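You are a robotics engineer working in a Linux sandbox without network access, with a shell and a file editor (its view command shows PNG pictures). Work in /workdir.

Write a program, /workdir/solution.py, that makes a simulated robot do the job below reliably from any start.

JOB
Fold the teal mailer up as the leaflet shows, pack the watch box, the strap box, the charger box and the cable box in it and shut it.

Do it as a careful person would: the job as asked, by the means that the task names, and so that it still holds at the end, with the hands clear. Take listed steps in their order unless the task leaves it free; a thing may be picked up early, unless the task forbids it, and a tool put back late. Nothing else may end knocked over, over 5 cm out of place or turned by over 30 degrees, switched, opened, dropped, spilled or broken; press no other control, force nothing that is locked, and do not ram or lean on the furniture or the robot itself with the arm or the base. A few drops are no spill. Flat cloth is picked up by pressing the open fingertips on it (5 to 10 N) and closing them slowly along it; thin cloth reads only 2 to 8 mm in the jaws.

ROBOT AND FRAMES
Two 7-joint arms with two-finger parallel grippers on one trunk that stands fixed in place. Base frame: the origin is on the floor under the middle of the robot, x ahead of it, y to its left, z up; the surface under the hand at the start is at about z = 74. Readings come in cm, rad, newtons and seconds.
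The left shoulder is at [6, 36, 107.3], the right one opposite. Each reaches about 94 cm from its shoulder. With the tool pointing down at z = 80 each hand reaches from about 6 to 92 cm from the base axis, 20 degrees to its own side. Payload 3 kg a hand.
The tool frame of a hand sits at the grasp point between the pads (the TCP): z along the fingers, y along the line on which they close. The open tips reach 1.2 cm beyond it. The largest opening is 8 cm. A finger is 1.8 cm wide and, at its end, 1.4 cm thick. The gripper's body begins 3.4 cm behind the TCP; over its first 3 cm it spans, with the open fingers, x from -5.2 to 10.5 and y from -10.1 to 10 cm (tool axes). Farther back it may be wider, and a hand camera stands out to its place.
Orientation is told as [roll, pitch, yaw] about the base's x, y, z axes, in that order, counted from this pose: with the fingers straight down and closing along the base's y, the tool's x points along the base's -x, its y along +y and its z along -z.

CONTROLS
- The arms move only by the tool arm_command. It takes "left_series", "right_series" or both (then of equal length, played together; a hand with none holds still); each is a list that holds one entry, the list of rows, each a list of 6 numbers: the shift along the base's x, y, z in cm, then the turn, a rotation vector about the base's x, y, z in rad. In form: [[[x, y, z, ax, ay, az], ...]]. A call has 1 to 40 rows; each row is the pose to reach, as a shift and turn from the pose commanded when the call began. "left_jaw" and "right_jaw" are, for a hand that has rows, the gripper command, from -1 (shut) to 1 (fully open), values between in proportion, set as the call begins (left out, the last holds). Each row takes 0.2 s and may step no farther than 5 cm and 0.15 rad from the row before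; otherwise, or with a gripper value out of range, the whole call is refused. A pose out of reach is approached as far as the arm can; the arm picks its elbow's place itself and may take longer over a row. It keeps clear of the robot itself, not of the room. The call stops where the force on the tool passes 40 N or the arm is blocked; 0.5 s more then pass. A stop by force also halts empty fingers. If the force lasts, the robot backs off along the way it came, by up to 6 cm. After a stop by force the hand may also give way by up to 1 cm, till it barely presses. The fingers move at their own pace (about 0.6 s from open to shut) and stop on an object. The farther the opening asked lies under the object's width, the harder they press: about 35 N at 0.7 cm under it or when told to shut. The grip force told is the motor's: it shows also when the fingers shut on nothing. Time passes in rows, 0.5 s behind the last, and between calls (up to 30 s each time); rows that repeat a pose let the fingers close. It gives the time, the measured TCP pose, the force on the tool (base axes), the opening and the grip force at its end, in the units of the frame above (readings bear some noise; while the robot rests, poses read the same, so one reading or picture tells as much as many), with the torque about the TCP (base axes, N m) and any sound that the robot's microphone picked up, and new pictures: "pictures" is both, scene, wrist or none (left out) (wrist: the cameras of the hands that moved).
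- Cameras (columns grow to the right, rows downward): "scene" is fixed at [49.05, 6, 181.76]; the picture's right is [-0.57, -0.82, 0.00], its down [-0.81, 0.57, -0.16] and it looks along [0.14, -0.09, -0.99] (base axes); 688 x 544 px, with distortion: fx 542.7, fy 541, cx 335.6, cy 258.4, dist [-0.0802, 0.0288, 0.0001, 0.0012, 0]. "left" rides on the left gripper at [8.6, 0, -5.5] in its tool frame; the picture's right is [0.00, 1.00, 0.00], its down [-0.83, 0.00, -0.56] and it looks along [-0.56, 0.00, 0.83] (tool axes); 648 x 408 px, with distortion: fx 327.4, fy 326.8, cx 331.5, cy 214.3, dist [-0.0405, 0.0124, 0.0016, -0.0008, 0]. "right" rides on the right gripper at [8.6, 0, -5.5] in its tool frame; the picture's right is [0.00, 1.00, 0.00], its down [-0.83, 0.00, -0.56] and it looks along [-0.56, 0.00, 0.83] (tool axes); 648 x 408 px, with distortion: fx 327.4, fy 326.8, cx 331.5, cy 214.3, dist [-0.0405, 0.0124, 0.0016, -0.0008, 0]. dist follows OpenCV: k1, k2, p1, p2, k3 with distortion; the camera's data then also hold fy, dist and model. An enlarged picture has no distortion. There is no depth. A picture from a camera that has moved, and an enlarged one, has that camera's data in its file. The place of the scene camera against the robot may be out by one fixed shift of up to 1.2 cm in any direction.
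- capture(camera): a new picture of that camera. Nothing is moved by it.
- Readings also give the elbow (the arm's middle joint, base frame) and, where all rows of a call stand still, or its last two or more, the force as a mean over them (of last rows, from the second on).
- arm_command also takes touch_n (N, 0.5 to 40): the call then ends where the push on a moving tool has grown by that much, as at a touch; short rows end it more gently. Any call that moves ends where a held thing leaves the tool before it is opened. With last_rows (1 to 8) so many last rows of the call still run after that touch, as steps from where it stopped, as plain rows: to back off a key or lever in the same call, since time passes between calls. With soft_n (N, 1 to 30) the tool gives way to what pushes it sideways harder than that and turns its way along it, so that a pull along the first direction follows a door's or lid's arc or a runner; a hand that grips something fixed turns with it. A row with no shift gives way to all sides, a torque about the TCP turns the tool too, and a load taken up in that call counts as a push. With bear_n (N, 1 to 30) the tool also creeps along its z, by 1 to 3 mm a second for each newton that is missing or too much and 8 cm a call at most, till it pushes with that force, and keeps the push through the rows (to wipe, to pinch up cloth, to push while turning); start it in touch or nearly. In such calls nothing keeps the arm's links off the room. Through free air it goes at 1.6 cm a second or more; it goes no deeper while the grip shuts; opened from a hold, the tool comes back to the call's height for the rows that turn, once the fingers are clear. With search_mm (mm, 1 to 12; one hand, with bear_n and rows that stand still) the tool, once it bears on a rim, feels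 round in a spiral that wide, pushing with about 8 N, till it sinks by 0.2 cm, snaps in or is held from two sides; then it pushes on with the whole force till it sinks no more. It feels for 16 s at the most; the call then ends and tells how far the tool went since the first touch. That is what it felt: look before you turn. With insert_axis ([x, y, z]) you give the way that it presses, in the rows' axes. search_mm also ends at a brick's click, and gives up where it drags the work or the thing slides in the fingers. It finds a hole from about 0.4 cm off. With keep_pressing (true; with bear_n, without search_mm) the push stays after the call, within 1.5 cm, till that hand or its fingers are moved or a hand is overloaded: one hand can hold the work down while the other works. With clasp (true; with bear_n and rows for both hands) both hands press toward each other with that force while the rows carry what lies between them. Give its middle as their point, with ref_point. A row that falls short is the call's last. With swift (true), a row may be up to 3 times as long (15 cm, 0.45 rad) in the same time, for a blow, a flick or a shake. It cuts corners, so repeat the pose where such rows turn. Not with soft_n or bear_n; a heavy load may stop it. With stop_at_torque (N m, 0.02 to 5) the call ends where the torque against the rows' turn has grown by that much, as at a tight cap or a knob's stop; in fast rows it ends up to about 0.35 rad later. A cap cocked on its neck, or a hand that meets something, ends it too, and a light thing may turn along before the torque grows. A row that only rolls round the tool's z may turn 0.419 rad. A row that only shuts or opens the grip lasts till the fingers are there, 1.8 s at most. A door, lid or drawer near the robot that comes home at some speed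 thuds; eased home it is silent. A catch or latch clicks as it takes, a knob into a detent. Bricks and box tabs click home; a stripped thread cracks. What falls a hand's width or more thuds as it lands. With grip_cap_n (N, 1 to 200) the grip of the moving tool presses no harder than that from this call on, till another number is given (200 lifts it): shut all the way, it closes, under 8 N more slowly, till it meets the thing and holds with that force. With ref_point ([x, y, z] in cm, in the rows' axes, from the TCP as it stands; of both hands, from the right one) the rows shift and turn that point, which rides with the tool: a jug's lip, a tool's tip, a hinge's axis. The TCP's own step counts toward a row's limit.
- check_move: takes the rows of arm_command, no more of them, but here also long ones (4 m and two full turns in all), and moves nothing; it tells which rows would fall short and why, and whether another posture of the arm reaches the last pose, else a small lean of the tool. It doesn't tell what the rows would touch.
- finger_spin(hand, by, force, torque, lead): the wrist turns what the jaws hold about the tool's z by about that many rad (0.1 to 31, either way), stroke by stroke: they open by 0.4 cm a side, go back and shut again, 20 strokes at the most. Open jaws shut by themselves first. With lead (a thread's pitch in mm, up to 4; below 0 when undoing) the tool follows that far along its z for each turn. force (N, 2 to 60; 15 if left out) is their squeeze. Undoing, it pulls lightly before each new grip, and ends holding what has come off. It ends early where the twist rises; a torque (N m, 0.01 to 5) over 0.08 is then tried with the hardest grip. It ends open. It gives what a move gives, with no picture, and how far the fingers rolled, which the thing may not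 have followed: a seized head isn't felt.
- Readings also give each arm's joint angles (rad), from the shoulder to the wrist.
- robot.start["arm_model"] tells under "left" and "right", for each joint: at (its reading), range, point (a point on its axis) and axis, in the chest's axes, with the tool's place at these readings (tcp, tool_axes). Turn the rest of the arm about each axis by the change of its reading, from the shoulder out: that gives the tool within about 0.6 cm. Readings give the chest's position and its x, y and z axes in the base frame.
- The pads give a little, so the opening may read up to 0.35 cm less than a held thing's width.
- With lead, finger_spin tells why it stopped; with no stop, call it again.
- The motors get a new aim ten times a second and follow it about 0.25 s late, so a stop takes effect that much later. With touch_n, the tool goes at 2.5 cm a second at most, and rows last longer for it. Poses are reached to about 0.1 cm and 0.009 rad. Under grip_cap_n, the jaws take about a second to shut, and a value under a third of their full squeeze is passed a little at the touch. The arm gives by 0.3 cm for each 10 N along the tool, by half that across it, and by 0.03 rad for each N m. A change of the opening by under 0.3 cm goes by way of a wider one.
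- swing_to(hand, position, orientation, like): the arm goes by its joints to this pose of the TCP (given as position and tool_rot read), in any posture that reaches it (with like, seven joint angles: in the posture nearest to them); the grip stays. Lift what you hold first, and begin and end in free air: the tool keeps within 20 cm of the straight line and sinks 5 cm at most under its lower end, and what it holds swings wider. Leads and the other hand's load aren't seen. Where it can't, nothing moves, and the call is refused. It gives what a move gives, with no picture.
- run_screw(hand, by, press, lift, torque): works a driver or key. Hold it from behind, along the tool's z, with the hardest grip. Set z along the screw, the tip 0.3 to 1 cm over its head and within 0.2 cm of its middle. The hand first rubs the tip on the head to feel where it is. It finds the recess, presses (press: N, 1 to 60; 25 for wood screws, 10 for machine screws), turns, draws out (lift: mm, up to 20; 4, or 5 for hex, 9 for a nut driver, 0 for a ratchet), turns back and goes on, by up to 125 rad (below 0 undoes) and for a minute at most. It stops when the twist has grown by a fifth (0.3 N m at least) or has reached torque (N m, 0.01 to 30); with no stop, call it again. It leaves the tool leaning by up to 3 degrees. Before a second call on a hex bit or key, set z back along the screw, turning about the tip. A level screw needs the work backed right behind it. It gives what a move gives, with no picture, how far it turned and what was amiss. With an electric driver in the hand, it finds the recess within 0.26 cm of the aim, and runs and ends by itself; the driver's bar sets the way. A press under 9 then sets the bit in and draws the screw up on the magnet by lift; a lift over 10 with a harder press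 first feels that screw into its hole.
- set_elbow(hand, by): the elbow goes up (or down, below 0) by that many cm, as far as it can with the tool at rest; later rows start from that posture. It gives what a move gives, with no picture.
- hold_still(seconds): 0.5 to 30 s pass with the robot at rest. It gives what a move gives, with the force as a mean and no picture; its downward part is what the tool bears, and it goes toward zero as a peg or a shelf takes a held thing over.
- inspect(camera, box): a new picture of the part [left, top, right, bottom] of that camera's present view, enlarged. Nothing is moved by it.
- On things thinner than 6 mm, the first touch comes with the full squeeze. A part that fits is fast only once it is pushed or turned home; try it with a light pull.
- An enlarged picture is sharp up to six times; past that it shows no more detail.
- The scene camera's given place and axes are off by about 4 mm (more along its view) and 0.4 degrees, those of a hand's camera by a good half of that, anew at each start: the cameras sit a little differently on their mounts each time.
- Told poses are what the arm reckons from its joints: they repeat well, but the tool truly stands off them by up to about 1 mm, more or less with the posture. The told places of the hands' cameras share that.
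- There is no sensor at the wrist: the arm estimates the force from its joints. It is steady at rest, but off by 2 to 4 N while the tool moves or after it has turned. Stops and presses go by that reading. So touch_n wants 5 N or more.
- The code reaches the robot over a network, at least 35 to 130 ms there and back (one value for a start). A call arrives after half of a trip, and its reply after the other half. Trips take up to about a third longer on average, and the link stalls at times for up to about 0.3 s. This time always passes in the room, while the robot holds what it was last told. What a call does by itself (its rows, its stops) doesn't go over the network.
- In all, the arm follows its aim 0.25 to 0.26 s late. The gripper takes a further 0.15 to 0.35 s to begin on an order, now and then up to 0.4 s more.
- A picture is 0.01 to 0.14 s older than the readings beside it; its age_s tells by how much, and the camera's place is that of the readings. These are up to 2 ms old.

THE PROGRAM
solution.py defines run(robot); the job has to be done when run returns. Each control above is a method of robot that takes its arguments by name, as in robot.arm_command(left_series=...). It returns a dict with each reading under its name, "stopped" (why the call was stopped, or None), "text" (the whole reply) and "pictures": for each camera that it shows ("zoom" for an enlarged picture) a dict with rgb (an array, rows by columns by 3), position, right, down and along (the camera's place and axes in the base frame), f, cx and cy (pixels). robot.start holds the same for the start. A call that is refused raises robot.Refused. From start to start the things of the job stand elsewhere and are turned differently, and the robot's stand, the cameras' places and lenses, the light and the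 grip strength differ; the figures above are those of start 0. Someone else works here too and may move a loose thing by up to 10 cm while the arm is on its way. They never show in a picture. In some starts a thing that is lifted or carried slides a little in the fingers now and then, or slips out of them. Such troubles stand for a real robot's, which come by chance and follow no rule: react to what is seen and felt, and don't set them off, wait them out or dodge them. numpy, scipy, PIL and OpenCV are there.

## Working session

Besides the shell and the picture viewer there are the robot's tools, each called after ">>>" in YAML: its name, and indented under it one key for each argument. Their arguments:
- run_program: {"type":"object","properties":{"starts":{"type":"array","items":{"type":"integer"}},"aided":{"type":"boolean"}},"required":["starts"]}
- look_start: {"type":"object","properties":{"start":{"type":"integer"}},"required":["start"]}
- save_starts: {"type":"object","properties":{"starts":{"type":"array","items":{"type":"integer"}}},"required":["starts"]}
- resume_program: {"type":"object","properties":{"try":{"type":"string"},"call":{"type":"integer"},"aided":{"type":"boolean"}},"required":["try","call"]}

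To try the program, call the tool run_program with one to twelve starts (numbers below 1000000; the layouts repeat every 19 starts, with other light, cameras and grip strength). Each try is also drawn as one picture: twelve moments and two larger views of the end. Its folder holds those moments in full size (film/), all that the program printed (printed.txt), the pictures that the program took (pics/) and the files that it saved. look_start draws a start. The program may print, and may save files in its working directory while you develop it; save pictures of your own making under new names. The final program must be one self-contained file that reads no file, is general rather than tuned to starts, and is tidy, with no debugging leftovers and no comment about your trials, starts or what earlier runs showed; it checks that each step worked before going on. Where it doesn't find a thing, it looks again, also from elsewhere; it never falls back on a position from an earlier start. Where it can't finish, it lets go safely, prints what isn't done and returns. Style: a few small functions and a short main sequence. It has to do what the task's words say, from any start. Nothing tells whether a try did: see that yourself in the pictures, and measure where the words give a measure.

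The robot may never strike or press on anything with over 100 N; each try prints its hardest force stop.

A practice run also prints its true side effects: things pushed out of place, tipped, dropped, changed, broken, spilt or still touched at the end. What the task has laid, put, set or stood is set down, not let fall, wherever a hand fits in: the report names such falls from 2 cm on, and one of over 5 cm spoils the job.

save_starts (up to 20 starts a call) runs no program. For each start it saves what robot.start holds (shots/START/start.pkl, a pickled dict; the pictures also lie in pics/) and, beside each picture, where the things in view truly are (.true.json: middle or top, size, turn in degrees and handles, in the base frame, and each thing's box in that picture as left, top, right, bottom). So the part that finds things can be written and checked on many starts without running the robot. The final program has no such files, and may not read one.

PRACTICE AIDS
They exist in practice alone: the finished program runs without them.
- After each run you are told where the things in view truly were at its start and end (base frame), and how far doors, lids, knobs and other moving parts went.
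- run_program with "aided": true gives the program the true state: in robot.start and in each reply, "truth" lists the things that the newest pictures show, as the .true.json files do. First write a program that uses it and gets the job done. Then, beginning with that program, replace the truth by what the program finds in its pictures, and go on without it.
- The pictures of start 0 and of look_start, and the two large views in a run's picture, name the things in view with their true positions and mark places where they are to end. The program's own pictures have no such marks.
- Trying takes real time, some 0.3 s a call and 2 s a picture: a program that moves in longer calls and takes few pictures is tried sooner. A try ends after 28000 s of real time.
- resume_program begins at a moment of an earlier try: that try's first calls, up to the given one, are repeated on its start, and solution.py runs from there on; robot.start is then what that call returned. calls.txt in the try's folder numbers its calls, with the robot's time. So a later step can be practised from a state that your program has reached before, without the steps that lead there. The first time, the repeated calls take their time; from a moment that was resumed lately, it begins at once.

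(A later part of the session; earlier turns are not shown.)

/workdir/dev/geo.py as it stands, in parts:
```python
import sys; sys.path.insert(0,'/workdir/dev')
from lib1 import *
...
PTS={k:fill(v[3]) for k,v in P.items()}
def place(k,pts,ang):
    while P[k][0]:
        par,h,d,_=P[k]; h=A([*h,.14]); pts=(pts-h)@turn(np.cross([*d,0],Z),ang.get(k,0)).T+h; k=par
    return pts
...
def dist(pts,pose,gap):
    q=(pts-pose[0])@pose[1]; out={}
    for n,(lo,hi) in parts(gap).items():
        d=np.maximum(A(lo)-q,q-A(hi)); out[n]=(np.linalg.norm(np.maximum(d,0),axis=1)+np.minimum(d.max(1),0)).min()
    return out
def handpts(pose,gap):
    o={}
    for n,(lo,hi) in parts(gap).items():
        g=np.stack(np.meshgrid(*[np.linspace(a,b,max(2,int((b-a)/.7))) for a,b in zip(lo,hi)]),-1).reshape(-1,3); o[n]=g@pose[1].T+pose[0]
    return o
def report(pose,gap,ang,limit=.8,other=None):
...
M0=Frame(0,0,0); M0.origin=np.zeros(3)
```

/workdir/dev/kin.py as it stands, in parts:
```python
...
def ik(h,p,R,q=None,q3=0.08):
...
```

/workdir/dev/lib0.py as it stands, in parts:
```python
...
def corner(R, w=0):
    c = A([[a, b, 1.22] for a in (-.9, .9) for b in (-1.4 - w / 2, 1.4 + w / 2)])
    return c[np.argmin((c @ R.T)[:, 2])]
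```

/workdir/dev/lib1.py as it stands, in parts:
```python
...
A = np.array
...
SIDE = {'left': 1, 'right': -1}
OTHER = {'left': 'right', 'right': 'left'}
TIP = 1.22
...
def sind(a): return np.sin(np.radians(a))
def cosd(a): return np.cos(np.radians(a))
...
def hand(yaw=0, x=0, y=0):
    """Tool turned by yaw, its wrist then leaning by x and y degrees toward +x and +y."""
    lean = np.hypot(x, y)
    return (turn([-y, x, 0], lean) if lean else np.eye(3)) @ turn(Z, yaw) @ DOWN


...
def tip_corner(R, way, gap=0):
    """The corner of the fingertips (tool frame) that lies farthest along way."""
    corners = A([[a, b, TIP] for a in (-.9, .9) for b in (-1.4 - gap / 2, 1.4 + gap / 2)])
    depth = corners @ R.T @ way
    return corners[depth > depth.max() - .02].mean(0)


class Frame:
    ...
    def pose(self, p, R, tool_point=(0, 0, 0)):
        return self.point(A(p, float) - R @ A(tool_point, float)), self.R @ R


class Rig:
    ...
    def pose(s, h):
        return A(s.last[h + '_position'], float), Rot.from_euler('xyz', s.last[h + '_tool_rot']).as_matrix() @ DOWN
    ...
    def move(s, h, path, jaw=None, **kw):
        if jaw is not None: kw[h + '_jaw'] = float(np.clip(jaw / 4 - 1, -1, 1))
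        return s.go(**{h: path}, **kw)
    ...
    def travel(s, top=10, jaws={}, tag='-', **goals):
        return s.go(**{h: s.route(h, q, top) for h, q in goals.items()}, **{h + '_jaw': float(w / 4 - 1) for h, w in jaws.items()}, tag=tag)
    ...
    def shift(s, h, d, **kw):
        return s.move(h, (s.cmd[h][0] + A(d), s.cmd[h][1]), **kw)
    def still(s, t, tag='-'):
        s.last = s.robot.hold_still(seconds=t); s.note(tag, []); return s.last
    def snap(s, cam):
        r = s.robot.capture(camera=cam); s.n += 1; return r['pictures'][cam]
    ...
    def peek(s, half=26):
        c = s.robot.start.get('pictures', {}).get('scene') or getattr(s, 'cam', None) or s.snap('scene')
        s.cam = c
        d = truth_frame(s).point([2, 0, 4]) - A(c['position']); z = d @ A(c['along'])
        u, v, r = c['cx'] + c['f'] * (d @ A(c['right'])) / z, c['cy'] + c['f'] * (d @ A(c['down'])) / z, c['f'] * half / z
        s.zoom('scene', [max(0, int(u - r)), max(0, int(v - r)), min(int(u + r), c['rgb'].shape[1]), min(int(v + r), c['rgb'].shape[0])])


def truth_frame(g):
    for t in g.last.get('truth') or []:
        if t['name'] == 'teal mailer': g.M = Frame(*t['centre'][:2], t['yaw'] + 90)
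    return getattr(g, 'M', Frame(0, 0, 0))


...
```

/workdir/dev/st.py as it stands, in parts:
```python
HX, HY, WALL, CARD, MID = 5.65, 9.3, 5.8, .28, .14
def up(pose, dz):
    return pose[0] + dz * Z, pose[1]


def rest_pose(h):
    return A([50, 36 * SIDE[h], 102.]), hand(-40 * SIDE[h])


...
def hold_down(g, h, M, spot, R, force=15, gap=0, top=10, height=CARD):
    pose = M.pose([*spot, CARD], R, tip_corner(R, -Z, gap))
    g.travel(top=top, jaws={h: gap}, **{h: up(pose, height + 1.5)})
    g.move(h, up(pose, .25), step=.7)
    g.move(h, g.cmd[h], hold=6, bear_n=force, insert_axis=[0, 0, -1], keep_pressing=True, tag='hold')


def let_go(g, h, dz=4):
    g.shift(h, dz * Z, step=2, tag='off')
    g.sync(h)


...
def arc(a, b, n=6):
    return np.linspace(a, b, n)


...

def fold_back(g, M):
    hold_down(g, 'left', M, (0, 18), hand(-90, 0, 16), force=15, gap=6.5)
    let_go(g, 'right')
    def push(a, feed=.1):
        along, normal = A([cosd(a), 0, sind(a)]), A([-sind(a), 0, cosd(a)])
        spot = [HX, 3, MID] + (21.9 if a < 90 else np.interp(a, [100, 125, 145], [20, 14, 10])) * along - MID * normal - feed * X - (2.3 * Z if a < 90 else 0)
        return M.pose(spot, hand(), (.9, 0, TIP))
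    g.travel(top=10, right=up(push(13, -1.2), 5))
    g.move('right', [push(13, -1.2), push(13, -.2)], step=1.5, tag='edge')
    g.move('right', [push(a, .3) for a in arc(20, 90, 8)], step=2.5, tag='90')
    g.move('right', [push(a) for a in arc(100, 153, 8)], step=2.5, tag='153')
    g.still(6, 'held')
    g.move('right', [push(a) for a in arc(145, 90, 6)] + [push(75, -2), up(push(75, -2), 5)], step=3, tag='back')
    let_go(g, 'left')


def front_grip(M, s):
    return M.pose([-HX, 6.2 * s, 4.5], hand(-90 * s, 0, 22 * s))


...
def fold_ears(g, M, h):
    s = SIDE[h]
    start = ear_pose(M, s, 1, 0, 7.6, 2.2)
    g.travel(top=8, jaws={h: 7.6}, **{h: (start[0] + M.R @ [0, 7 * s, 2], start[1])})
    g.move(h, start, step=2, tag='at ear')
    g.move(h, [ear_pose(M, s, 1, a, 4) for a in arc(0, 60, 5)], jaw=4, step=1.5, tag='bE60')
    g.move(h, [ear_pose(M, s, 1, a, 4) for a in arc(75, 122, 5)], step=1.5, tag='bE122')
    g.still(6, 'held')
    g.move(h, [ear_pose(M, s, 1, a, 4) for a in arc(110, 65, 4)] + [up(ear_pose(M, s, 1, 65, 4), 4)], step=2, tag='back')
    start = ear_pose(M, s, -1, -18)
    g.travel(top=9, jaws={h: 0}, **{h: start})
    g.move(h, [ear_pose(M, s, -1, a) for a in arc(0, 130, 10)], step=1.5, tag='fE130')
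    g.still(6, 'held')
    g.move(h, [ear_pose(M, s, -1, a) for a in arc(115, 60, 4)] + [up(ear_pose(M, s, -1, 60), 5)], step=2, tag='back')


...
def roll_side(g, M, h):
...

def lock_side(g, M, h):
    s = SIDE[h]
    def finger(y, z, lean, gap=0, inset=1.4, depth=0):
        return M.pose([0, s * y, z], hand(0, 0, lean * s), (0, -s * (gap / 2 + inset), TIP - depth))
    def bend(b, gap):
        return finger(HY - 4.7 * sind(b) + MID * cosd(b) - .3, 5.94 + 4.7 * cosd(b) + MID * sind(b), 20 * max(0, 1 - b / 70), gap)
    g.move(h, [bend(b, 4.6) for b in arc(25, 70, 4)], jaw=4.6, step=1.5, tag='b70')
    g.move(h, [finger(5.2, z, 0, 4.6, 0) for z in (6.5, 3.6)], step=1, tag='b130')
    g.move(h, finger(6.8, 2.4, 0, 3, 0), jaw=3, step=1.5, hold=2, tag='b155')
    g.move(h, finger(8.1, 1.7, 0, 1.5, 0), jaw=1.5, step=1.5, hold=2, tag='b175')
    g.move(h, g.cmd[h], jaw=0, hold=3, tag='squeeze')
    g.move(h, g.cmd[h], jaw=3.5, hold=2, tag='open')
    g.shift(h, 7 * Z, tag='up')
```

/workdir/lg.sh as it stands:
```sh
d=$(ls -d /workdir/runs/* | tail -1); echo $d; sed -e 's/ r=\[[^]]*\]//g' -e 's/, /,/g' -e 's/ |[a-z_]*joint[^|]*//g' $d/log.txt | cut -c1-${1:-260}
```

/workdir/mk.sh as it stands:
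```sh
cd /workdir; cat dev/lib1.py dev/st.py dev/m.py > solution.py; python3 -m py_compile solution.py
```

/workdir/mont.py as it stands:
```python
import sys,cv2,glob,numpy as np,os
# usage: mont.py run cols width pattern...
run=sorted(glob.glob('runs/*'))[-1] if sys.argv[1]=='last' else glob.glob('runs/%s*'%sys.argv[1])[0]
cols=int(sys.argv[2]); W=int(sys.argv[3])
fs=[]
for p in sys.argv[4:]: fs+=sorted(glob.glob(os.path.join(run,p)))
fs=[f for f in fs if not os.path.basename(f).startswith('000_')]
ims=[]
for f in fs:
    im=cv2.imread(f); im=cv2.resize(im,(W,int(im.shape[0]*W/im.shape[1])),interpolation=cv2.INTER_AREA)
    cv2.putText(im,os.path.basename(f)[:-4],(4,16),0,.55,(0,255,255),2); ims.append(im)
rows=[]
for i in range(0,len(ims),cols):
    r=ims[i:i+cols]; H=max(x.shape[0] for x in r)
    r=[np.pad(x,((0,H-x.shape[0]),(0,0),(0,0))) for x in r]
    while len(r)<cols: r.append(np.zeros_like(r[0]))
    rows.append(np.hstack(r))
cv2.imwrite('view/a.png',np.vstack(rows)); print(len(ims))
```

```bash
cd /workdir
python3 - <<'E'
import re
s=open('dev/st.py').read()
a=s.index('def fold_back'); b=s.index('def front_grip')
s=s[:a]+'''def back_pose(M, a, feed=.1):
    """The right finger behind the back wall or lid when they stand at angle a."""
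    along, normal = A([cosd(a), 0, sind(a)]), A([-sind(a), 0, cosd(a)])
    r = np.interp(a, [90, 100, 120, 135, 145], [21.9, 19.5, 12.5, 7.5, 5])
    spot = [HX, 2, MID] + r * along - MID * normal - feed * X - np.interp(a, [90, 100], [2.3, 0]) * Z
    R = hand(0, np.interp(a, [90, 120, 145, 160], [0, 33, 25, 10]))
    return M.pose(spot, R, (.9, 0, TIP))


def fold_back(g, M):
    hold_down(g, 'left', M, (0, 18), hand(-90, 0, 16), force=15, gap=6.5)
    let_go(g, 'right')
    push = lambda a, feed=.1: back_pose(M, a, feed)
    g.travel(top=10, right=up(push(13, -1.2), 5))
    g.move('right', [push(13, -1.2), push(13, -.2)], step=1.5, tag='edge')
    g.move('right', [push(a, .3) for a in arc(20, 90, 8)], step=2.5, tag='90')
    g.move('right', [push(a) for a in arc(100, 135, 8)], step=2.5, tag='135')
    g.move('right', [push(a) for a in arc(140, 150, 3)], step=1, tag='150')
    g.move('right', [push(a) for a in arc(155, 163, 3)], step=1, tag='163')
    g.still(6, 'held')
    g.move('right', [push(a) for a in arc(155, 90, 14)] + [push(75, -2), up(push(75, -2), 5)], step=3, tag='back')
    let_go(g, 'left')


'''+s[b:]
a=s.index('def lock_side')
s=s[:a]+'''def lock_side(g, M, h):
    s = SIDE[h]
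    def finger(y, z, lean, gap=0, inset=1.4, depth=0):
        return M.pose([0, s * y, z], hand(0, 0, lean * s), (0, -s * (gap / 2 + inset), TIP - depth))
    def bend(b, gap):
        return finger(HY - 4.7 * sind(b) + MID * cosd(b) - .3, 5.94 + 4.7 * cosd(b) + MID * sind(b), 20 * max(0, 1 - b / 70), gap)
    g.move(h, [bend(b, 4.6) for b in arc(25, 70, 4)], jaw=4.6, step=1.5, tag='b70')
    g.snap(OTHER[h])
    g.move(h, [finger(5.2, z, 0, 4.6, 0) for z in (6.5, 3.6)], step=1, tag='b130')
    g.snap(OTHER[h])
    g.move(h, finger(6.8, 2.4, 0, 3, 0), jaw=3, step=1.5, hold=2, tag='b155')
    g.move(h, finger(8.1, 1.7, 0, 1.5, 0), jaw=1.5, step=1.5, hold=2, tag='b175')
    g.snap(OTHER[h])
    g.move(h, g.cmd[h], jaw=0, hold=3, tag='squeeze')
    g.shift(h, -.4 * Z, step=.3, tag='press')
    g.move(h, g.cmd[h], jaw=3.5, hold=2, tag='open')
    g.shift(h, 7 * Z, tag='up')
    g.snap(OTHER[h])
'''
open('dev/st.py','w').write(s)
E
cat > /tmp/t.py <<'E'
import sys; sys.path.insert(0,'/workdir/dev')
from geo import *
exec(open('/workdir/dev/st.py').read())
import kin
M=Frame(51.5,-6,-11)
hold=M0.pose([0,18,CARD],hand(-90,0,16),tip_corner(hand(-90,0,16),-Z,6.5))
for a in (90,100,110,120,128,135,145,150,160):
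    q,e,mg,_=kin.ik('right',*back_pose(M,a))
    print(a,report(back_pose(M0,a),0,dict(f=81,b=a),1.2,other=(hold,6.5)),f'm{mg.argmin()+1}={mg.min():.2f} e={e:.1f}')
E
python3 /tmp/t.py; sh mk.sh
```

```text
90 tip+/tuck=-0.1 knk+/tuck=-0.0 tip-/tuck=-0.1 knk-/tuck=-0.0 hands slab/wrist=5.4 m4=1.06 e=0.0
100 tip+/tuck=-0.0 knk+/tuck=0.7 tip-/tuck=-0.0 knk-/tuck=0.7 hands slab/wrist=5.1 m4=1.09 e=0.0
110 tip+/lid=0.1 tip-/lid=0.1 tip+/tuck=0.3 tip-/tuck=0.3 hands slab/wrist=4.0 m4=1.14 e=0.0
120 tip+/lid=0.0 tip-/lid=0.0 hands slab/wrist=4.0 m2=1.13 e=0.0
128 tip+/lid=-0.0 tip-/lid=-0.0 hands slab/small=2.8 m2=1.10 e=0.0
135 tip+/b=0.4 tip-/b=0.4 tip+/lid=0.0 tip-/lid=0.0 hands slab/small=2.2 m2=1.05 e=0.0
145 tip+/b=-0.0 tip-/b=-0.0 tip+/lid=0.6 tip-/lid=0.6 hands slab/small=1.7 m2=1.01 e=0.0
150 tip+/b=-0.0 tip-/b=-0.0 tip+/lid=0.6 tip-/lid=0.6 hands slab/small=1.6 m2=1.05 e=0.0
160 tip+/b=-0.0 tip-/b=-0.0 tip+/lid=0.6 tip-/lid=0.6 hands slab/small=1.6 m4=1.04 e=0.0
```

>>> resume_program:
  try: "032_start13"
  call: 37
  aided: true

```text
start 13: the program ran to its end; ended at 196 s after 51 calls; force stops 0; side effects: post box front is still touched; picture: runs/037_start13/film.png
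truly, at the start (base frame, cm): teal mailer middle [60.5, -2.0, 74.1], turned -90.0 degrees; watch box middle [64.2, 32.9, 74.9], turned 147.0 degrees; teal mailer inside top [60.9, -2.0, 74.3], turned -90.0 degrees; strap box middle [76.7, 32.1, 74.8], turned 120.0 degrees; charger box middle [56.8, -39.5, 74.9], turned 136.0 degrees; cable box middle [77.9, -34.1, 74.8], turned -60.0 degrees; teal mailer left front ear middle [52.1, 9.5, 74.1], turned to -0.0 degrees (shut 90.0, open 0.0); teal mailer left inner wall middle [60.5, 16.7, 74.1], turned to 0.0 degrees (shut 90.0, open 0.0); teal mailer left wall top middle [60.5, 13.5, 74.1], turned to 0.0 degrees (shut 90.0, open 0.0); teal mailer left outer wall middle [60.5, 10.3, 74.1], turned to -0.0 degrees (shut 90.0, open 0.0); teal mailer right inner wall middle [60.5, -20.6, 74.1], turned to 0.0 degrees (shut 90.0, open 0.0); teal mailer right wall top middle [60.5, -17.5, 74.1], turned to 0.0 degrees (shut 90.0, open 0.0); teal mailer right front ear middle [52.1, -13.5, 74.1], turned to -0.0 degrees (shut 90.0, open 0.0); teal mailer right outer wall middle [60.5, -14.2, 74.1], turned to -0.0 degrees (shut 90.0, open 0.0); teal mailer front wall middle [52.0, -2.0, 74.1], turned to 0.0 degrees (shut 90.0, open 0.0); teal mailer left back ear middle [68.9, 9.5, 74.1], turned to 0.0 degrees (shut 90.0, open 0.0)
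truly, at the end (base frame, cm): teal mailer middle [60.0, 0.0, 74.2], turned -90.0 degrees; watch box middle [64.2, 32.9, 74.9], turned 147.0 degrees; teal mailer inside top [60.4, 0.0, 74.3], turned -90.0 degrees; strap box middle [76.7, 32.1, 74.8], turned 120.0 degrees; charger box middle [56.8, -39.5, 74.9], turned 136.0 degrees; cable box middle [77.9, -34.1, 74.8], turned -60.0 degrees; teal mailer left front ear middle [54.3, 11.4, 76.9], turned to -0.7 degrees (shut 90.0, open 0.0); teal mailer front wall middle [54.3, 0.0, 77.0], turned to 89.7 degrees (shut 90.0, open 0.0); teal mailer left outer wall middle [60.0, 12.2, 74.2], turned to 0.7 degrees (shut 90.0, open 0.0); teal mailer left wall top middle [60.0, 15.5, 74.2], turned to 1.3 degrees (shut 90.0, open 0.0); teal mailer back wall middle [66.3, 0.0, 77.0], turned to 76.6 degrees (shut 90.0, open 0.0); teal mailer left back ear middle [67.3, 11.3, 76.6], turned to -24.3 degrees (shut 90.0, open 0.0); teal mailer left inner wall middle [60.0, 18.6, 74.4], turned to 0.3 degrees (shut 90.0, open 0.0); teal mailer left lid wing middle [68.3, 10.3, 85.2], turned to 0.0 degrees (shut 90.0, open 0.0); teal mailer right front ear middle [56.6, -10.1, 76.9], turned to 65.4 degrees (shut 90.0, open 0.0); teal mailer lid middle [68.3, 0.0, 85.1], turned to -0.5 degrees (shut 90.0, open 0.0)
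truly, parts that move: teal mailer left front ear turns from 90 (shut) to 0 (open) degrees: -0 at the start, -0.8 to -0 on the way, -0.7 at the end; teal mailer left inner wall turns from 90 (shut) to 0 (open) degrees: 0 at the start, 0 to 0.4 on the way, 0.3 at the end; teal mailer left wall top turns from 90 (shut) to 0 (open) degrees: 0 at the start, -0.4 to 2.8 on the way, 1.3 at the end; teal mailer left outer wall turns from 90 (shut) to 0 (open) degrees: -0 at the start, -0.3 to 2.7 on the way, 0.7 at the end; teal mailer right inner wall turns from 90 (shut) to 0 (open) degrees: 0 at the start, -1 to 13 on the way, -1 at the end; teal mailer right wall top turns from 90 (shut) to 0 (open) degrees: 0 at the start, -0.1 to 21.3 on the way, 21.3 at the end; teal mailer right front ear turns from 90 (shut) to 0 (open) degrees: -0 at the start, -0.8 to 130.8 on the way, 65.4 at the end; teal mailer right outer wall turns from 90 (shut) to 0 (open) degrees: -0 at the start, -0.1 to 8.3 on the way, 0 at the end
```

```bash
cd /workdir; sh lg.sh; python3 mont.py last 2 560 'pics/*left.png'
```

```text
/workdir/runs/037_start13
#4 hold t=93.9 L p=[-0.01,17.47,1.7] F=[-3,2,17] w=6.47 || f=81 b=13 M=51.6,-6.0,-11
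#5 off t=95.3 R p=[-1.2,-0.83,5.33] F=[2,0,1] || M=51.6,-6.0,-11
#7 edge t=100.4 R p=[28.11,2.01,3.86] F=[2,-1,1] || M=51.6,-6.0,-11
#8 90 t=103.8 R p=[6.61,1.97,20.95] F=[2,1,3] || tuck=4 lid=11 b=82 M=51.4,-5.9,-11
#9 135 t=106.4 R p=[1.96,1.94,6.2] F=[2,1,4] || b=134 lid=4 tuck=1 M=51.4,-5.9,-11
#10 150 t=107.8 R p=[3.06,2.04,4.27] F=[6,0,18] || b=141 LbE=-7 lid=2 M=51.4,-5.9,-11
#11 163 t=109.1 R p=[2.74,2.08,4.06] F=[9,0,29] || b=146 LbE=-18 M=51.4,-5.9,-11
#12 held t=115.7 || b=156 lid=-2 LbE=-58 f=76 M=51.4,-5.9,-11
#13 back t=119.7 R p=[14.64,2.23,25.12] F=[1,0,1] || LbE=-27 lid=1 b=92 M=51.3,-5.9,-12
#14 off t=121.1 L p=[0.01,17.4,5.17] F=[-1,1,2] w=6.47 || M=51.3,-5.9,-12
#15 rest t=125.3 L p=[-10.03,40.75,27.97] F=[1,0,0] w=6.47 R p=[4.98,-29.71,27.94] F=[2,0,0] || M=51.3,-5.9,-12
#18 pinch t=132.8 L p=[-5.68,6.18,4.53] F=[-1,1,5] w=0.26 || f=90 b=88 M=51.3,-5.9,-12
#19 carried t=134.9 L p=[-5.67,6.24,4.56] F=[-1,0,2] w=0.26 || M=60.0,0.0,0
#20 pressed t=135.7 L p=[-5.68,6.23,4.55] F=[-1,0,9] w=0.26 || b=87 M=60.0,0.0,0
#22 at ear t=141.5 R p=[4.77,-14.01,4.08] F=[6,-11,3] w=7.71 || RlidW=-4 M=59.9,0.2,0
#23 bE60 t=144.1 R p=[-0.48,-10.64,4.21] F=[-4,-6,5] w=4.03 || RlidW=-1 b=93 M=60.7,0.9,5
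#24 bE122 t=146.1 R p=[2.16,-5.11,4.49] F=[0,-1,2] w=4.0 || b=88 lid=-0 M=60.1,0.1,0
#25 held t=152.8 || M=60.0,0.0,0
#26 back t=155.0 R p=[1.2,-9.17,8.1] F=[0,-1,1] w=4.0 || M=60.0,0.0,0
#28 fE130 t=160.2 R p=[-1.71,-8.19,3.42] F=[1,-3,3] || RfE=131 M=60.1,0.1,0
#29 held t=166.8 || M=60.0,0.0,0
#30 back t=168.8 R p=[-3.28,-12.59,8.4] F=[1,1,1] || RfE=76 M=60.0,0.0,0
#32 tipped t=172.3 L p=[-5.59,6.59,5.1] F=[-2,-2,9] w=0.29 || Lout=3 Ltop=3 M=60.0,0.1,0 tilt6
#33 edge t=173.8 R p=[-0.07,-22.45,2.36] F=[2,-3,2] || M=60.1,0.3,0 tilt5
#34 22 t=175.1 L p=[-5.71,6.18,4.52] F=[-2,4,9] w=0.26 R p=[-0.09,-21.35,3.68] F=[1,-1,0] || Rin=13 Rtop=15 Lout=1 Rout=8 b=72 LbE=-26 M=60.1,0.1,0 tilt1
#35 70 t=177.3 R p=[-0.12,-14.37,10.51] F=[1,0,1] || Rin=-1 Rtop=21 Rout=0 b=76 M=60.1,0.1,0
#36 90 t=178.7 R p=[-0.11,-10.91,11.23] F=[0,-1,2] || M=60.1,0.1,0
#37 b70 t=180.3 R p=[-0.06,-8.38,8.91] F=[0,0,2] w=4.64 || M=60.1,0.1,0
#39 b130 t=182.1 R p=[0.11,-7.5,5.37] F=[1,-1,14] w=4.64 || f=92 RbE=18 M=60.0,0.1,1
#41 b155 t=183.6 R p=[0.41,-8.37,5.12] F=[2,-2,32] w=3.1 || M=60.0,0.2,1
#42 b175 t=185.1 R p=[0.38,-8.81,2.88] F=[3,-1,2] w=1.48 || M=59.8,0.0,-1
#44 squeeze t=187.0 R p=[0.52,-8.71,2.91] F=[3,0,2] || RfE=86 M=59.7,-0.1,-1
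#45 press t=188.1 R p=[0.54,-8.7,2.62] F=[4,-1,4] || M=59.7,-0.1,-1
#46 open t=189.7 R p=[0.09,-8.82,2.5] F=[1,-1,2] w=3.51 || RfE=67 M=59.9,0.0,0
#47 up t=191.3 R p=[-0.01,-8.79,9.48] F=[1,-1,2] w=3.51 || f=90 M=60.0,0.0,0
#49 rest t=195.5 R p=[-9.98,-35.99,27.94] F=[1,1,1] w=3.51 || M=60.0,0.0,0
4
```

View /workdir/view/a.png

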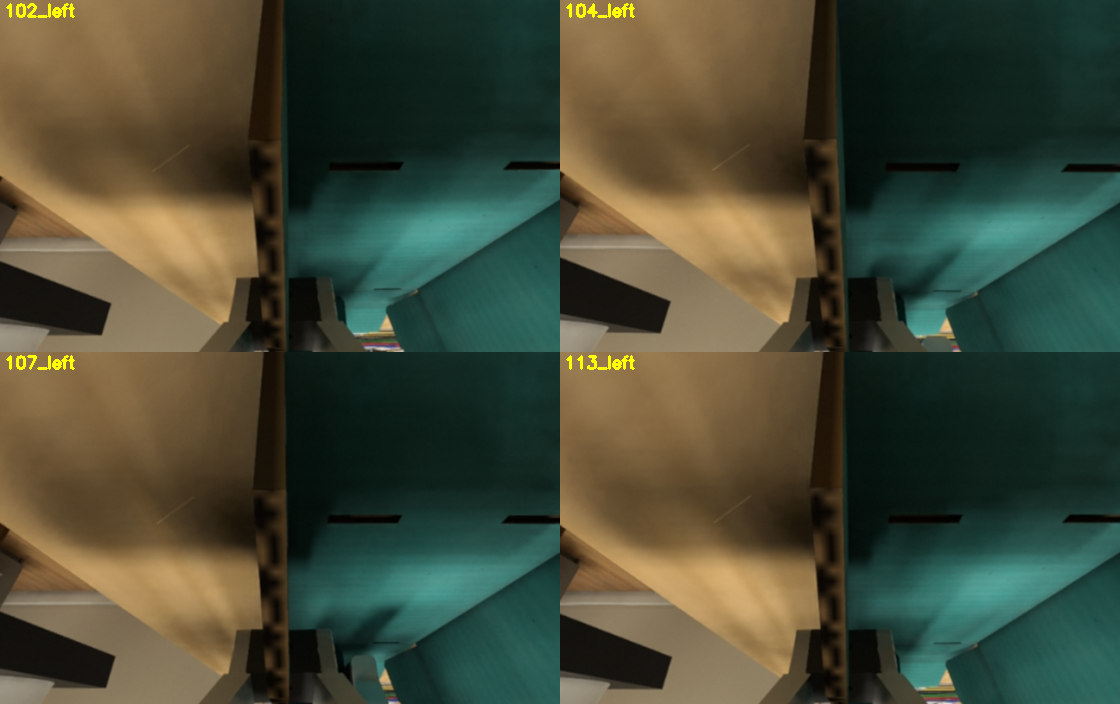

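```bash
cd /workdir; sed -i 's/start = ear_pose(M, s, 1, 0, 7.6, 2.2)/start = ear_pose(M, s, 1, 0, 7.6, 3.5)/; /g.snap(OTHER\[h\])/d' dev/st.py
cat > dev/m.py <<'E'

def main(g):
    g.shift('left', -.2 * Z)
    fold_ears(g, truth_frame(g), 'right')
    g.peek(14)
    roll_side(g, truth_frame(g), 'right')
    g.travel(right=rest_pose('right'), tag='rest')
    g.peek(14)
E
sh mk.sh; sed -n 55,59p runs/037_start13/calls.txt
```

```text
55 132.8 s arm_command
56 134.9 s arm_command
57 135.7 s arm_command
58 139.7 s arm_command
59 141.5 s arm_command
```

>>> resume_program:
  try: "037_start13"
  call: 57
  aided: true

```text
start 13: the program ran to its end; ended at 196 s after 29 calls; force stops 0; side effects: post box front is still touched; picture: runs/038_start13/film.png
truly, at the start (base frame, cm): teal mailer middle [60.5, -2.0, 74.1], turned -90.0 degrees; watch box middle [64.2, 32.9, 74.9], turned 147.0 degrees; teal mailer inside top [60.9, -2.0, 74.3], turned -90.0 degrees; strap box middle [76.7, 32.1, 74.8], turned 120.0 degrees; charger box middle [56.8, -39.5, 74.9], turned 136.0 degrees; cable box middle [77.9, -34.1, 74.8], turned -60.0 degrees; teal mailer left front ear middle [52.1, 9.5, 74.1], turned to -0.0 degrees (shut 90.0, open 0.0); teal mailer left inner wall middle [60.5, 16.7, 74.1], turned to 0.0 degrees (shut 90.0, open 0.0); teal mailer left wall top middle [60.5, 13.5, 74.1], turned to 0.0 degrees (shut 90.0, open 0.0); teal mailer left outer wall middle [60.5, 10.3, 74.1], turned to -0.0 degrees (shut 90.0, open 0.0); teal mailer right inner wall middle [60.5, -20.6, 74.1], turned to 0.0 degrees (shut 90.0, open 0.0); teal mailer right wall top middle [60.5, -17.5, 74.1], turned to 0.0 degrees (shut 90.0, open 0.0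); teal mailer right front ear middle [52.1, -13.5, 74.1], turned to -0.0 degrees (shut 90.0, open 0.0); teal mailer right outer wall middle [60.5, -14.2, 74.1], turned to -0.0 degrees (shut 90.0, open 0.0); teal mailer front wall middle [52.0, -2.0, 74.1], turned to 0.0 degrees (shut 90.0, open 0.0); teal mailer left back ear middle [68.9, 9.5, 74.1], turned to 0.0 degrees (shut 90.0, open 0.0)
truly, at the end (base frame, cm): teal mailer middle [60.2, 0.0, 74.2], turned -90.0 degrees; watch box middle [64.2, 32.9, 74.9], turned 147.0 degrees; teal mailer inside top [60.6, 0.0, 74.3], turned -90.0 degrees; strap box middle [76.7, 32.1, 74.8], turned 120.0 degrees; charger box middle [56.8, -39.5, 74.9], turned 136.0 degrees; cable box middle [77.9, -34.1, 74.8], turned -60.0 degrees; teal mailer left front ear middle [54.4, 11.4, 76.9], turned to -0.7 degrees (shut 90.0, open 0.0); teal mailer front wall middle [54.5, 0.0, 77.0], turned to 89.8 degrees (shut 90.0, open 0.0); teal mailer left outer wall middle [60.1, 12.2, 74.2], turned to 0.6 degrees (shut 90.0, open 0.0); teal mailer left wall top middle [60.1, 15.5, 74.2], turned to 1.1 degrees (shut 90.0, open 0.0); teal mailer back wall middle [66.3, 0.0, 77.0], turned to 79.8 degrees (shut 90.0, open 0.0); teal mailer left back ear middle [67.3, 11.2, 76.7], turned to -25.9 degrees (shut 90.0, open 0.0); teal mailer left inner wall middle [60.1, 18.6, 74.3], turned to 0.3 degrees (shut 90.0, open 0.0); teal mailer left lid wing middle [67.8, 10.3, 85.4], turned to 0.0 degrees (shut 90.0, open 0.0); teal mailer lid middle [67.8, 0.0, 85.3], turned to -0.3 degrees (shut 90.0, open 0.0); teal mailer right front ear middle [56.8, -10.0, 76.9], turned to 67.0 degrees (shut 90.0, open 0.0)
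truly, parts that move: teal mailer left front ear turns from 90 (shut) to 0 (open) degrees: -0 at the start, -0.8 to -0 on the way, -0.7 at the end; teal mailer left inner wall turns from 90 (shut) to 0 (open) degrees: 0 at the start, 0 to 0.4 on the way, 0.3 at the end; teal mailer left wall top turns from 90 (shut) to 0 (open) degrees: 0 at the start, -0.4 to 1.1 on the way, 1.1 at the end; teal mailer left outer wall turns from 90 (shut) to 0 (open) degrees: -0 at the start, -0.3 to 2.7 on the way, 0.6 at the end; teal mailer right inner wall turns from 90 (shut) to 0 (open) degrees: 0 at the start, 0 to 0.1 on the way, 0.1 at the end; teal mailer right wall top turns from 90 (shut) to 0 (open) degrees: 0 at the start, -0.1 to 0 on the way, -0 at the end; teal mailer right front ear turns from 90 (shut) to 0 (open) degrees: -0 at the start, -0.8 to 130.8 on the way, 67 at the end; teal mailer right outer wall turns from 90 (shut) to 0 (open) degrees: -0 at the start, -0.1 to 4.2 on the way, 4 at the end
```

```bash
cd /workdir; sh lg.sh; python3 mont.py last 2 560 'pics/*zoom.png'
```

```text
/workdir/runs/038_start13
#3 at ear t=142.3 R p=[3.58,-14.63,3.79] F=[0,-9,0] w=7.63 || f=90 RlidW=11 b=90 LbE=-27 M=60.8,0.6,5 tilt1
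#4 bE60 t=145.2 R p=[1.16,-9.69,4.16] F=[0,0,1] w=4.03 || RlidW=20 b=78 M=60.1,0.1,0
#5 bE122 t=147.2 R p=[2.29,-5.19,4.55] F=[0,-1,3] w=4.03 || M=60.0,0.1,0
#6 held t=153.8 || M=60.1,0.0,0
#7 back t=156.0 R p=[1.14,-9.15,8.17] F=[1,1,0] w=4.03 || M=60.1,0.0,0
#9 fE130 t=161.2 R p=[-1.75,-8.18,3.44] F=[0,-2,1] || RfE=131 M=60.1,0.0,0
#10 held t=167.9 || M=60.1,0.0,0
#11 back t=169.9 R p=[-3.35,-12.63,8.42] F=[1,0,1] || RfE=76 M=60.1,0.0,0
#15 tipped t=173.6 L p=[-5.66,6.42,4.77] F=[1,-1,8] w=0.26 || Lout=3 b=80 M=60.1,0.3,0 tilt4
#16 edge t=175.0 R p=[0.0,-22.74,2.39] F=[0,-5,2] || Rout=2 RbE=-27 M=60.2,0.5,0 tilt3
#17 22 t=176.3 L p=[-5.65,6.12,4.48] F=[-1,11,12] w=0.29 R p=[0.01,-21.98,3.8] F=[0,-5,2] || Lout=1 Rout=4 M=60.2,0.4,0
#18 70 t=178.6 R p=[-0.23,-14.4,10.52] F=[0,-1,2] || M=60.3,0.1,0
#19 90 t=180.0 R p=[-0.17,-10.97,11.26] F=[1,-1,2] || M=60.3,0.1,0
#20 b70 t=181.6 R p=[-0.19,-8.3,8.9] F=[0,0,2] w=4.64 || M=60.3,0.0,0
#21 b130 t=183.2 R p=[0.05,-7.5,5.46] F=[1,0,15] w=4.64 || f=91 M=60.3,0.1,0
#22 b155 t=184.6 R p=[0.35,-8.35,5.16] F=[2,-1,32] w=2.99 || Rout=0 M=60.2,0.1,1
#23 b175 t=186.0 R p=[0.43,-8.79,2.99] F=[4,-1,4] w=1.48 || Rout=4 M=59.9,-0.1,-1
#24 squeeze t=187.8 R p=[0.47,-8.7,2.94] F=[4,-1,3] || RfE=86 M=59.9,-0.1,-1
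#25 press t=188.9 R p=[0.43,-8.77,2.61] F=[3,-1,4] || M=59.9,-0.1,-1
#26 open t=190.5 R p=[0.15,-8.89,2.54] F=[2,-2,2] w=3.51 || RfE=68 M=60.0,0.0,0
#27 up t=192.2 R p=[0.07,-8.89,9.53] F=[2,0,2] w=3.51 || M=60.1,0.0,0
#28 rest t=196.1 R p=[-10.19,-36.04,27.98] F=[1,1,0] w=3.51 || M=60.2,0.0,0
2
```

```bash
cd /workdir; cat >> dev/st.py <<'E'


def nudge_lid(g, M, h):
    push = lambda x: M.pose([x, 6 * SIDE[h], 19.8], hand(-60 * SIDE[h], 0, 10 * SIDE[h]), (0, 0, TIP))
    g.travel(top=25, jaws={h: 0}, **{h: push(14)})
    g.move(h, push(3.2), step=2, tag='nudged')
    g.move(h, [push(9), up(push(9), 5)], step=3, tag='off')
E
cat > dev/m.py <<'E'

def main(g):
    g.shift('left', -.2 * Z)
    nudge_lid(g, truth_frame(g), 'right')
    g.move('right', truth_frame(g).pose([0, -28, 25], hand(0, 0, -20)), tag='out')
    roll_side(g, truth_frame(g), 'right')
    g.travel(right=rest_pose('right'), tag='rest')
    g.peek(14)
E
sh mk.sh
```

```text
(no output)
```

>>> resume_program:
  try: "036_start13"
  call: 65
  aided: true

```text
start 13: the program ran to its end; ended at 204 s after 22 calls; force stops 0; side effects: post box front is still touched; picture: runs/039_start13/film.png
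truly, at the start (base frame, cm): teal mailer middle [60.5, -2.0, 74.1], turned -90.0 degrees; watch box middle [64.2, 32.9, 74.9], turned 147.0 degrees; teal mailer inside top [60.9, -2.0, 74.3], turned -90.0 degrees; strap box middle [76.7, 32.1, 74.8], turned 120.0 degrees; charger box middle [56.8, -39.5, 74.9], turned 136.0 degrees; cable box middle [77.9, -34.1, 74.8], turned -60.0 degrees; teal mailer left front ear middle [52.1, 9.5, 74.1], turned to -0.0 degrees (shut 90.0, open 0.0); teal mailer left inner wall middle [60.5, 16.7, 74.1], turned to 0.0 degrees (shut 90.0, open 0.0); teal mailer left wall top middle [60.5, 13.5, 74.1], turned to 0.0 degrees (shut 90.0, open 0.0); teal mailer left outer wall middle [60.5, 10.3, 74.1], turned to -0.0 degrees (shut 90.0, open 0.0); teal mailer right inner wall middle [60.5, -20.6, 74.1], turned to 0.0 degrees (shut 90.0, open 0.0); teal mailer right wall top middle [60.5, -17.5, 74.1], turned to 0.0 degrees (shut 90.0, open 0.0); teal mailer right front ear middle [52.1, -13.5, 74.1], turned to -0.0 degrees (shut 90.0, open 0.0); teal mailer right outer wall middle [60.5, -14.2, 74.1], turned to -0.0 degrees (shut 90.0, open 0.0); teal mailer front wall middle [52.0, -2.0, 74.1], turned to 0.0 degrees (shut 90.0, open 0.0); teal mailer left back ear middle [68.9, 9.5, 74.1], turned to 0.0 degrees (shut 90.0, open 0.0)
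truly, at the end (base frame, cm): teal mailer middle [60.1, 0.3, 74.2], turned -90.0 degrees; watch box middle [64.2, 32.9, 74.9], turned 147.0 degrees; teal mailer inside top [60.5, 0.3, 74.3], turned -90.0 degrees; strap box middle [76.7, 32.1, 74.8], turned 120.0 degrees; charger box middle [56.8, -39.5, 74.9], turned 136.0 degrees; cable box middle [77.9, -34.1, 74.8], turned -60.0 degrees; teal mailer left front ear middle [54.5, 11.8, 76.9], turned to -0.7 degrees (shut 90.0, open 0.0); teal mailer front wall middle [54.5, 0.3, 77.0], turned to 89.9 degrees (shut 90.0, open 0.0); teal mailer left outer wall middle [60.2, 12.6, 74.2], turned to 0.6 degrees (shut 90.0, open 0.0); teal mailer left wall top middle [60.2, 15.8, 74.2], turned to 1.2 degrees (shut 90.0, open 0.0); teal mailer left back ear middle [66.3, 11.8, 76.9], turned to -0.8 degrees (shut 90.0, open 0.0); teal mailer back wall middle [66.2, 0.3, 77.0], turned to 81.7 degrees (shut 90.0, open 0.0); teal mailer left inner wall middle [60.2, 19.0, 74.3], turned to 0.3 degrees (shut 90.0, open 0.0); teal mailer left lid wing middle [66.8, 10.6, 85.5], turned to 0.0 degrees (shut 90.0, open 0.0); teal mailer lid middle [66.8, 0.3, 85.4], turned to 6.9 degrees (shut 90.0, open 0.0); teal mailer right front ear middle [56.6, -9.9, 76.9], turned to 60.3 degrees (shut 90.0, open 0.0)
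truly, parts that move: teal mailer left front ear turns from 90 (shut) to 0 (open) degrees: -0 at the start, -0.8 to -0 on the way, -0.7 at the end; teal mailer left inner wall turns from 90 (shut) to 0 (open) degrees: 0 at the start, 0 to 0.4 on the way, 0.3 at the end; teal mailer left wall top turns from 90 (shut) to 0 (open) degrees: 0 at the start, -0.3 to 1.6 on the way, 1.2 at the end; teal mailer left outer wall turns from 90 (shut) to 0 (open) degrees: -0 at the start, -0.5 to 2.6 on the way, 0.6 at the end; teal mailer right inner wall turns from 90 (shut) to 0 (open) degrees: 0 at the start, -1.2 to 11.4 on the way, -1.1 at the end; teal mailer right wall top turns from 90 (shut) to 0 (open) degrees: 0 at the start, -0.1 to 19.4 on the way, 19.4 at the end; teal mailer right front ear turns from 90 (shut) to 0 (open) degrees: -0 at the start, -0.8 to 130.6 on the way, 60.3 at the end; teal mailer right outer wall turns from 90 (shut) to 0 (open) degrees: -0 at the start, -0 to 6.4 on the way, 2.6 at the end
```

```bash
cd /workdir; sh lg.sh; python3 mont.py last 2 560 'pics/*zoom.png'
```

```text
/workdir/runs/039_start13
#3 nudged t=172.7 R p=[3.39,-6.25,21.0] F=[4,-2,0] || f=90 tuck=5 lid=15 b=88 RfE=75 M=60.0,0.1,0 tilt1
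#4 off t=174.7 R p=[9.07,-6.18,26.01] F=[0,-2,-1] || tuck=2 b=83 lid=11 M=60.1,0.1,0
#5 out t=177.8 R p=[0.03,-27.96,25.03] F=[1,2,3] || M=60.1,0.1,0
#7 tipped t=181.4 L p=[-5.69,6.31,4.88] F=[0,-2,8] w=0.26 || Lout=3 Ltop=2 M=60.1,0.6,0 tilt4
#8 edge t=182.8 R p=[0.13,-22.8,2.45] F=[0,-3,2] || M=60.1,0.8,0 tilt4
#9 22 t=184.0 L p=[-5.62,6.05,4.45] F=[-2,10,14] w=0.26 R p=[0.14,-22.02,3.8] F=[2,-4,2] || Rin=11 Rtop=12 Lout=1 Rout=6 M=60.1,0.6,0
#10 70 t=186.2 R p=[-0.06,-14.5,10.55] F=[2,0,2] || Rin=-1 Rtop=19 Rout=2 b=81 M=60.2,0.4,0
#11 90 t=187.6 R p=[-0.05,-11.1,11.3] F=[0,0,1] || M=60.2,0.4,0
#12 b70 t=189.3 R p=[-0.05,-8.58,9.01] F=[1,-1,3] w=4.64 || M=60.2,0.4,0
#13 b130 t=190.9 R p=[0.16,-7.75,5.4] F=[4,-2,13] w=4.64 || f=91 M=60.2,0.4,0
#14 b155 t=192.3 R p=[0.15,-8.71,3.99] F=[2,-3,12] w=2.99 || RfE=68 b=86 lid=8 M=60.1,0.4,0
#15 b175 t=193.7 R p=[-0.03,-9.4,3.73] F=[-2,-6,21] w=1.57 || b=89 lid=6 M=60.2,0.5,1
#16 squeeze t=195.5 R p=[-0.0,-9.9,3.8] F=[-1,-12,22] || RfE=71 f=89 M=60.3,0.7,1
#17 press t=196.6 R p=[0.01,-9.87,3.8] F=[-3,-14,29] || M=60.3,0.7,1
#18 open t=198.2 R p=[-0.05,-9.15,2.57] F=[1,-1,2] w=3.51 || RfE=60 b=82 M=60.2,0.5,0
#19 up t=199.8 R p=[-0.01,-9.11,9.54] F=[2,0,1] w=3.51 || M=60.2,0.4,0
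#20 rest t=203.6 R p=[-10.03,-36.3,28.06] F=[1,0,1] w=3.51 || M=60.1,0.3,0
1
```

```bash
cd /workdir
cat > /tmp/t.py <<'E'
import sys; sys.path.insert(0,'/workdir/dev')
from geo import *
exec(open('/workdir/dev/st.py').read())
from scipy.optimize import minimize
s=-1
hold=(front_grip(M0,1),.28)
def pose(a,v,e=1):
    yaw,lx,ly,r,z,gap=v
    along,normal=A([-e*sind(a),s*cosd(a),0]),A([-e*cosd(a),-s*sind(a),0])
    R=hand(s*(yaw-90),lx,s*ly)
    spot=A([e*HX,9*s,z])+r*along-MID*normal
    c=A([[x,s*(gap/2+y),zz] for x in(-.9,.9) for y in (0,1.4) for zz in (-.2,1.22)])
    d=c@R.T@normal; w=np.exp((d-d.max())/.15); tp=w@c/w.sum()
    p,R=M0.pose(spot,R,tp)
    return (p-normal*(d.max()-tp@R.T@normal),R),gap
HP=np.vstack(list(handpts(*hold).values()))
def clear(a,v,show=False):
    ps,gap=pose(a,v); out={}
    for b in (80,92):
        ang=dict(f=90,b=b,RbE=a)
        for k in ('b','lid','RW','f','RfE','tuck')+(('RbE',) if b==92 else ()):
            if k=='RbE': ang['b']=90
            for n,d in dist(place(k,PTS[k],ang),ps,gap).items():
                if k=='RbE' and n in('tip-','knk-'):
                    if n=='knk-': out['knk']=d+.7
                    continue
                out[n+'/'+k]=min(out.get(n+'/'+k,9),d-.14)
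    for n,p in handpts(ps,gap).items(): out[n+'/table']=p[:,2].min()-.3
    out['holder']=min(dist(HP,ps,gap).values())-.5
    if show: return ' '.join(f'{k}={d:.1f}' for k,d in sorted(out.items(),key=lambda t:t[1])[:4])
    return A(list(out.values()))
if __name__=='__main__':
  v=A([25,0,26,4.2,3.1,4.]); sc=A([15,8,8,.4,.6,1.5])
  for a in (-25,0,25,50,75,100,125,148):
    v0=v.copy()
    f=lambda u:(np.maximum(1.3-clear(a,v0+u*sc),0)**2).sum()+.01*(u**2).sum()+5*max((v0+u*sc)[3]-4.3,0)**2+5*max((v0+u*sc)[4]-3.6,0)**2+5*max(-(v0+u*sc)[5],0)**2+5*max((v0+u*sc)[5]-7.6,0)**2
    r=minimize(f,np.zeros(6),method='Powell',options=dict(maxfev=260,xtol=.05,ftol=.01)); v=v0+r.x*sc
    print(a,np.round(v,1),clear(a,v,True),flush=True)
E
timeout 550 python3 /tmp/t.py
```

```text
-25 [-54.7  26.   20.4   4.3   3.2   7. ] small/RW=1.2 cam/table=1.3 tip+/table=1.6 tip-/table=1.8
0 [-54.7  26.   20.4   4.3   3.2   7. ] cam/table=1.3 small/RW=1.5 tip+/table=1.6 slab/RW=1.8
25 [-37.4  27.   23.1   4.3   3.1   7.3] slab/RW=1.3 cam/table=1.3 small/RW=1.3 flange/RW=1.5
50 [-18.   25.6  30.1   4.3   3.3   7.6] cam/table=1.3 slab/RW=1.3 small/RW=1.3 tip+/RfE=1.4
75 [-8.2 31.2 36.2  4.3  3.6  7.6] slab/RW=1.2 small/RW=1.2 tip+/RfE=1.2 cam/table=1.3
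100 [17.2 18.8 47.9  4.2  3.6  7.6] tip+/f=1.2 tip+/RfE=1.3 flange/RW=1.4 slab/RW=1.5
125 [51.5 -4.7 51.2  4.3  3.6  7.6] cam/RfE=1.2 slab/table=1.4 tip+/f=1.5 brk/RfE=1.8
148 [ 60.3 -13.9  49.6   4.3   3.6   7.6] cam/RfE=1.3 brk/RfE=1.3 slab/b=1.3 small/lid=1.4
```

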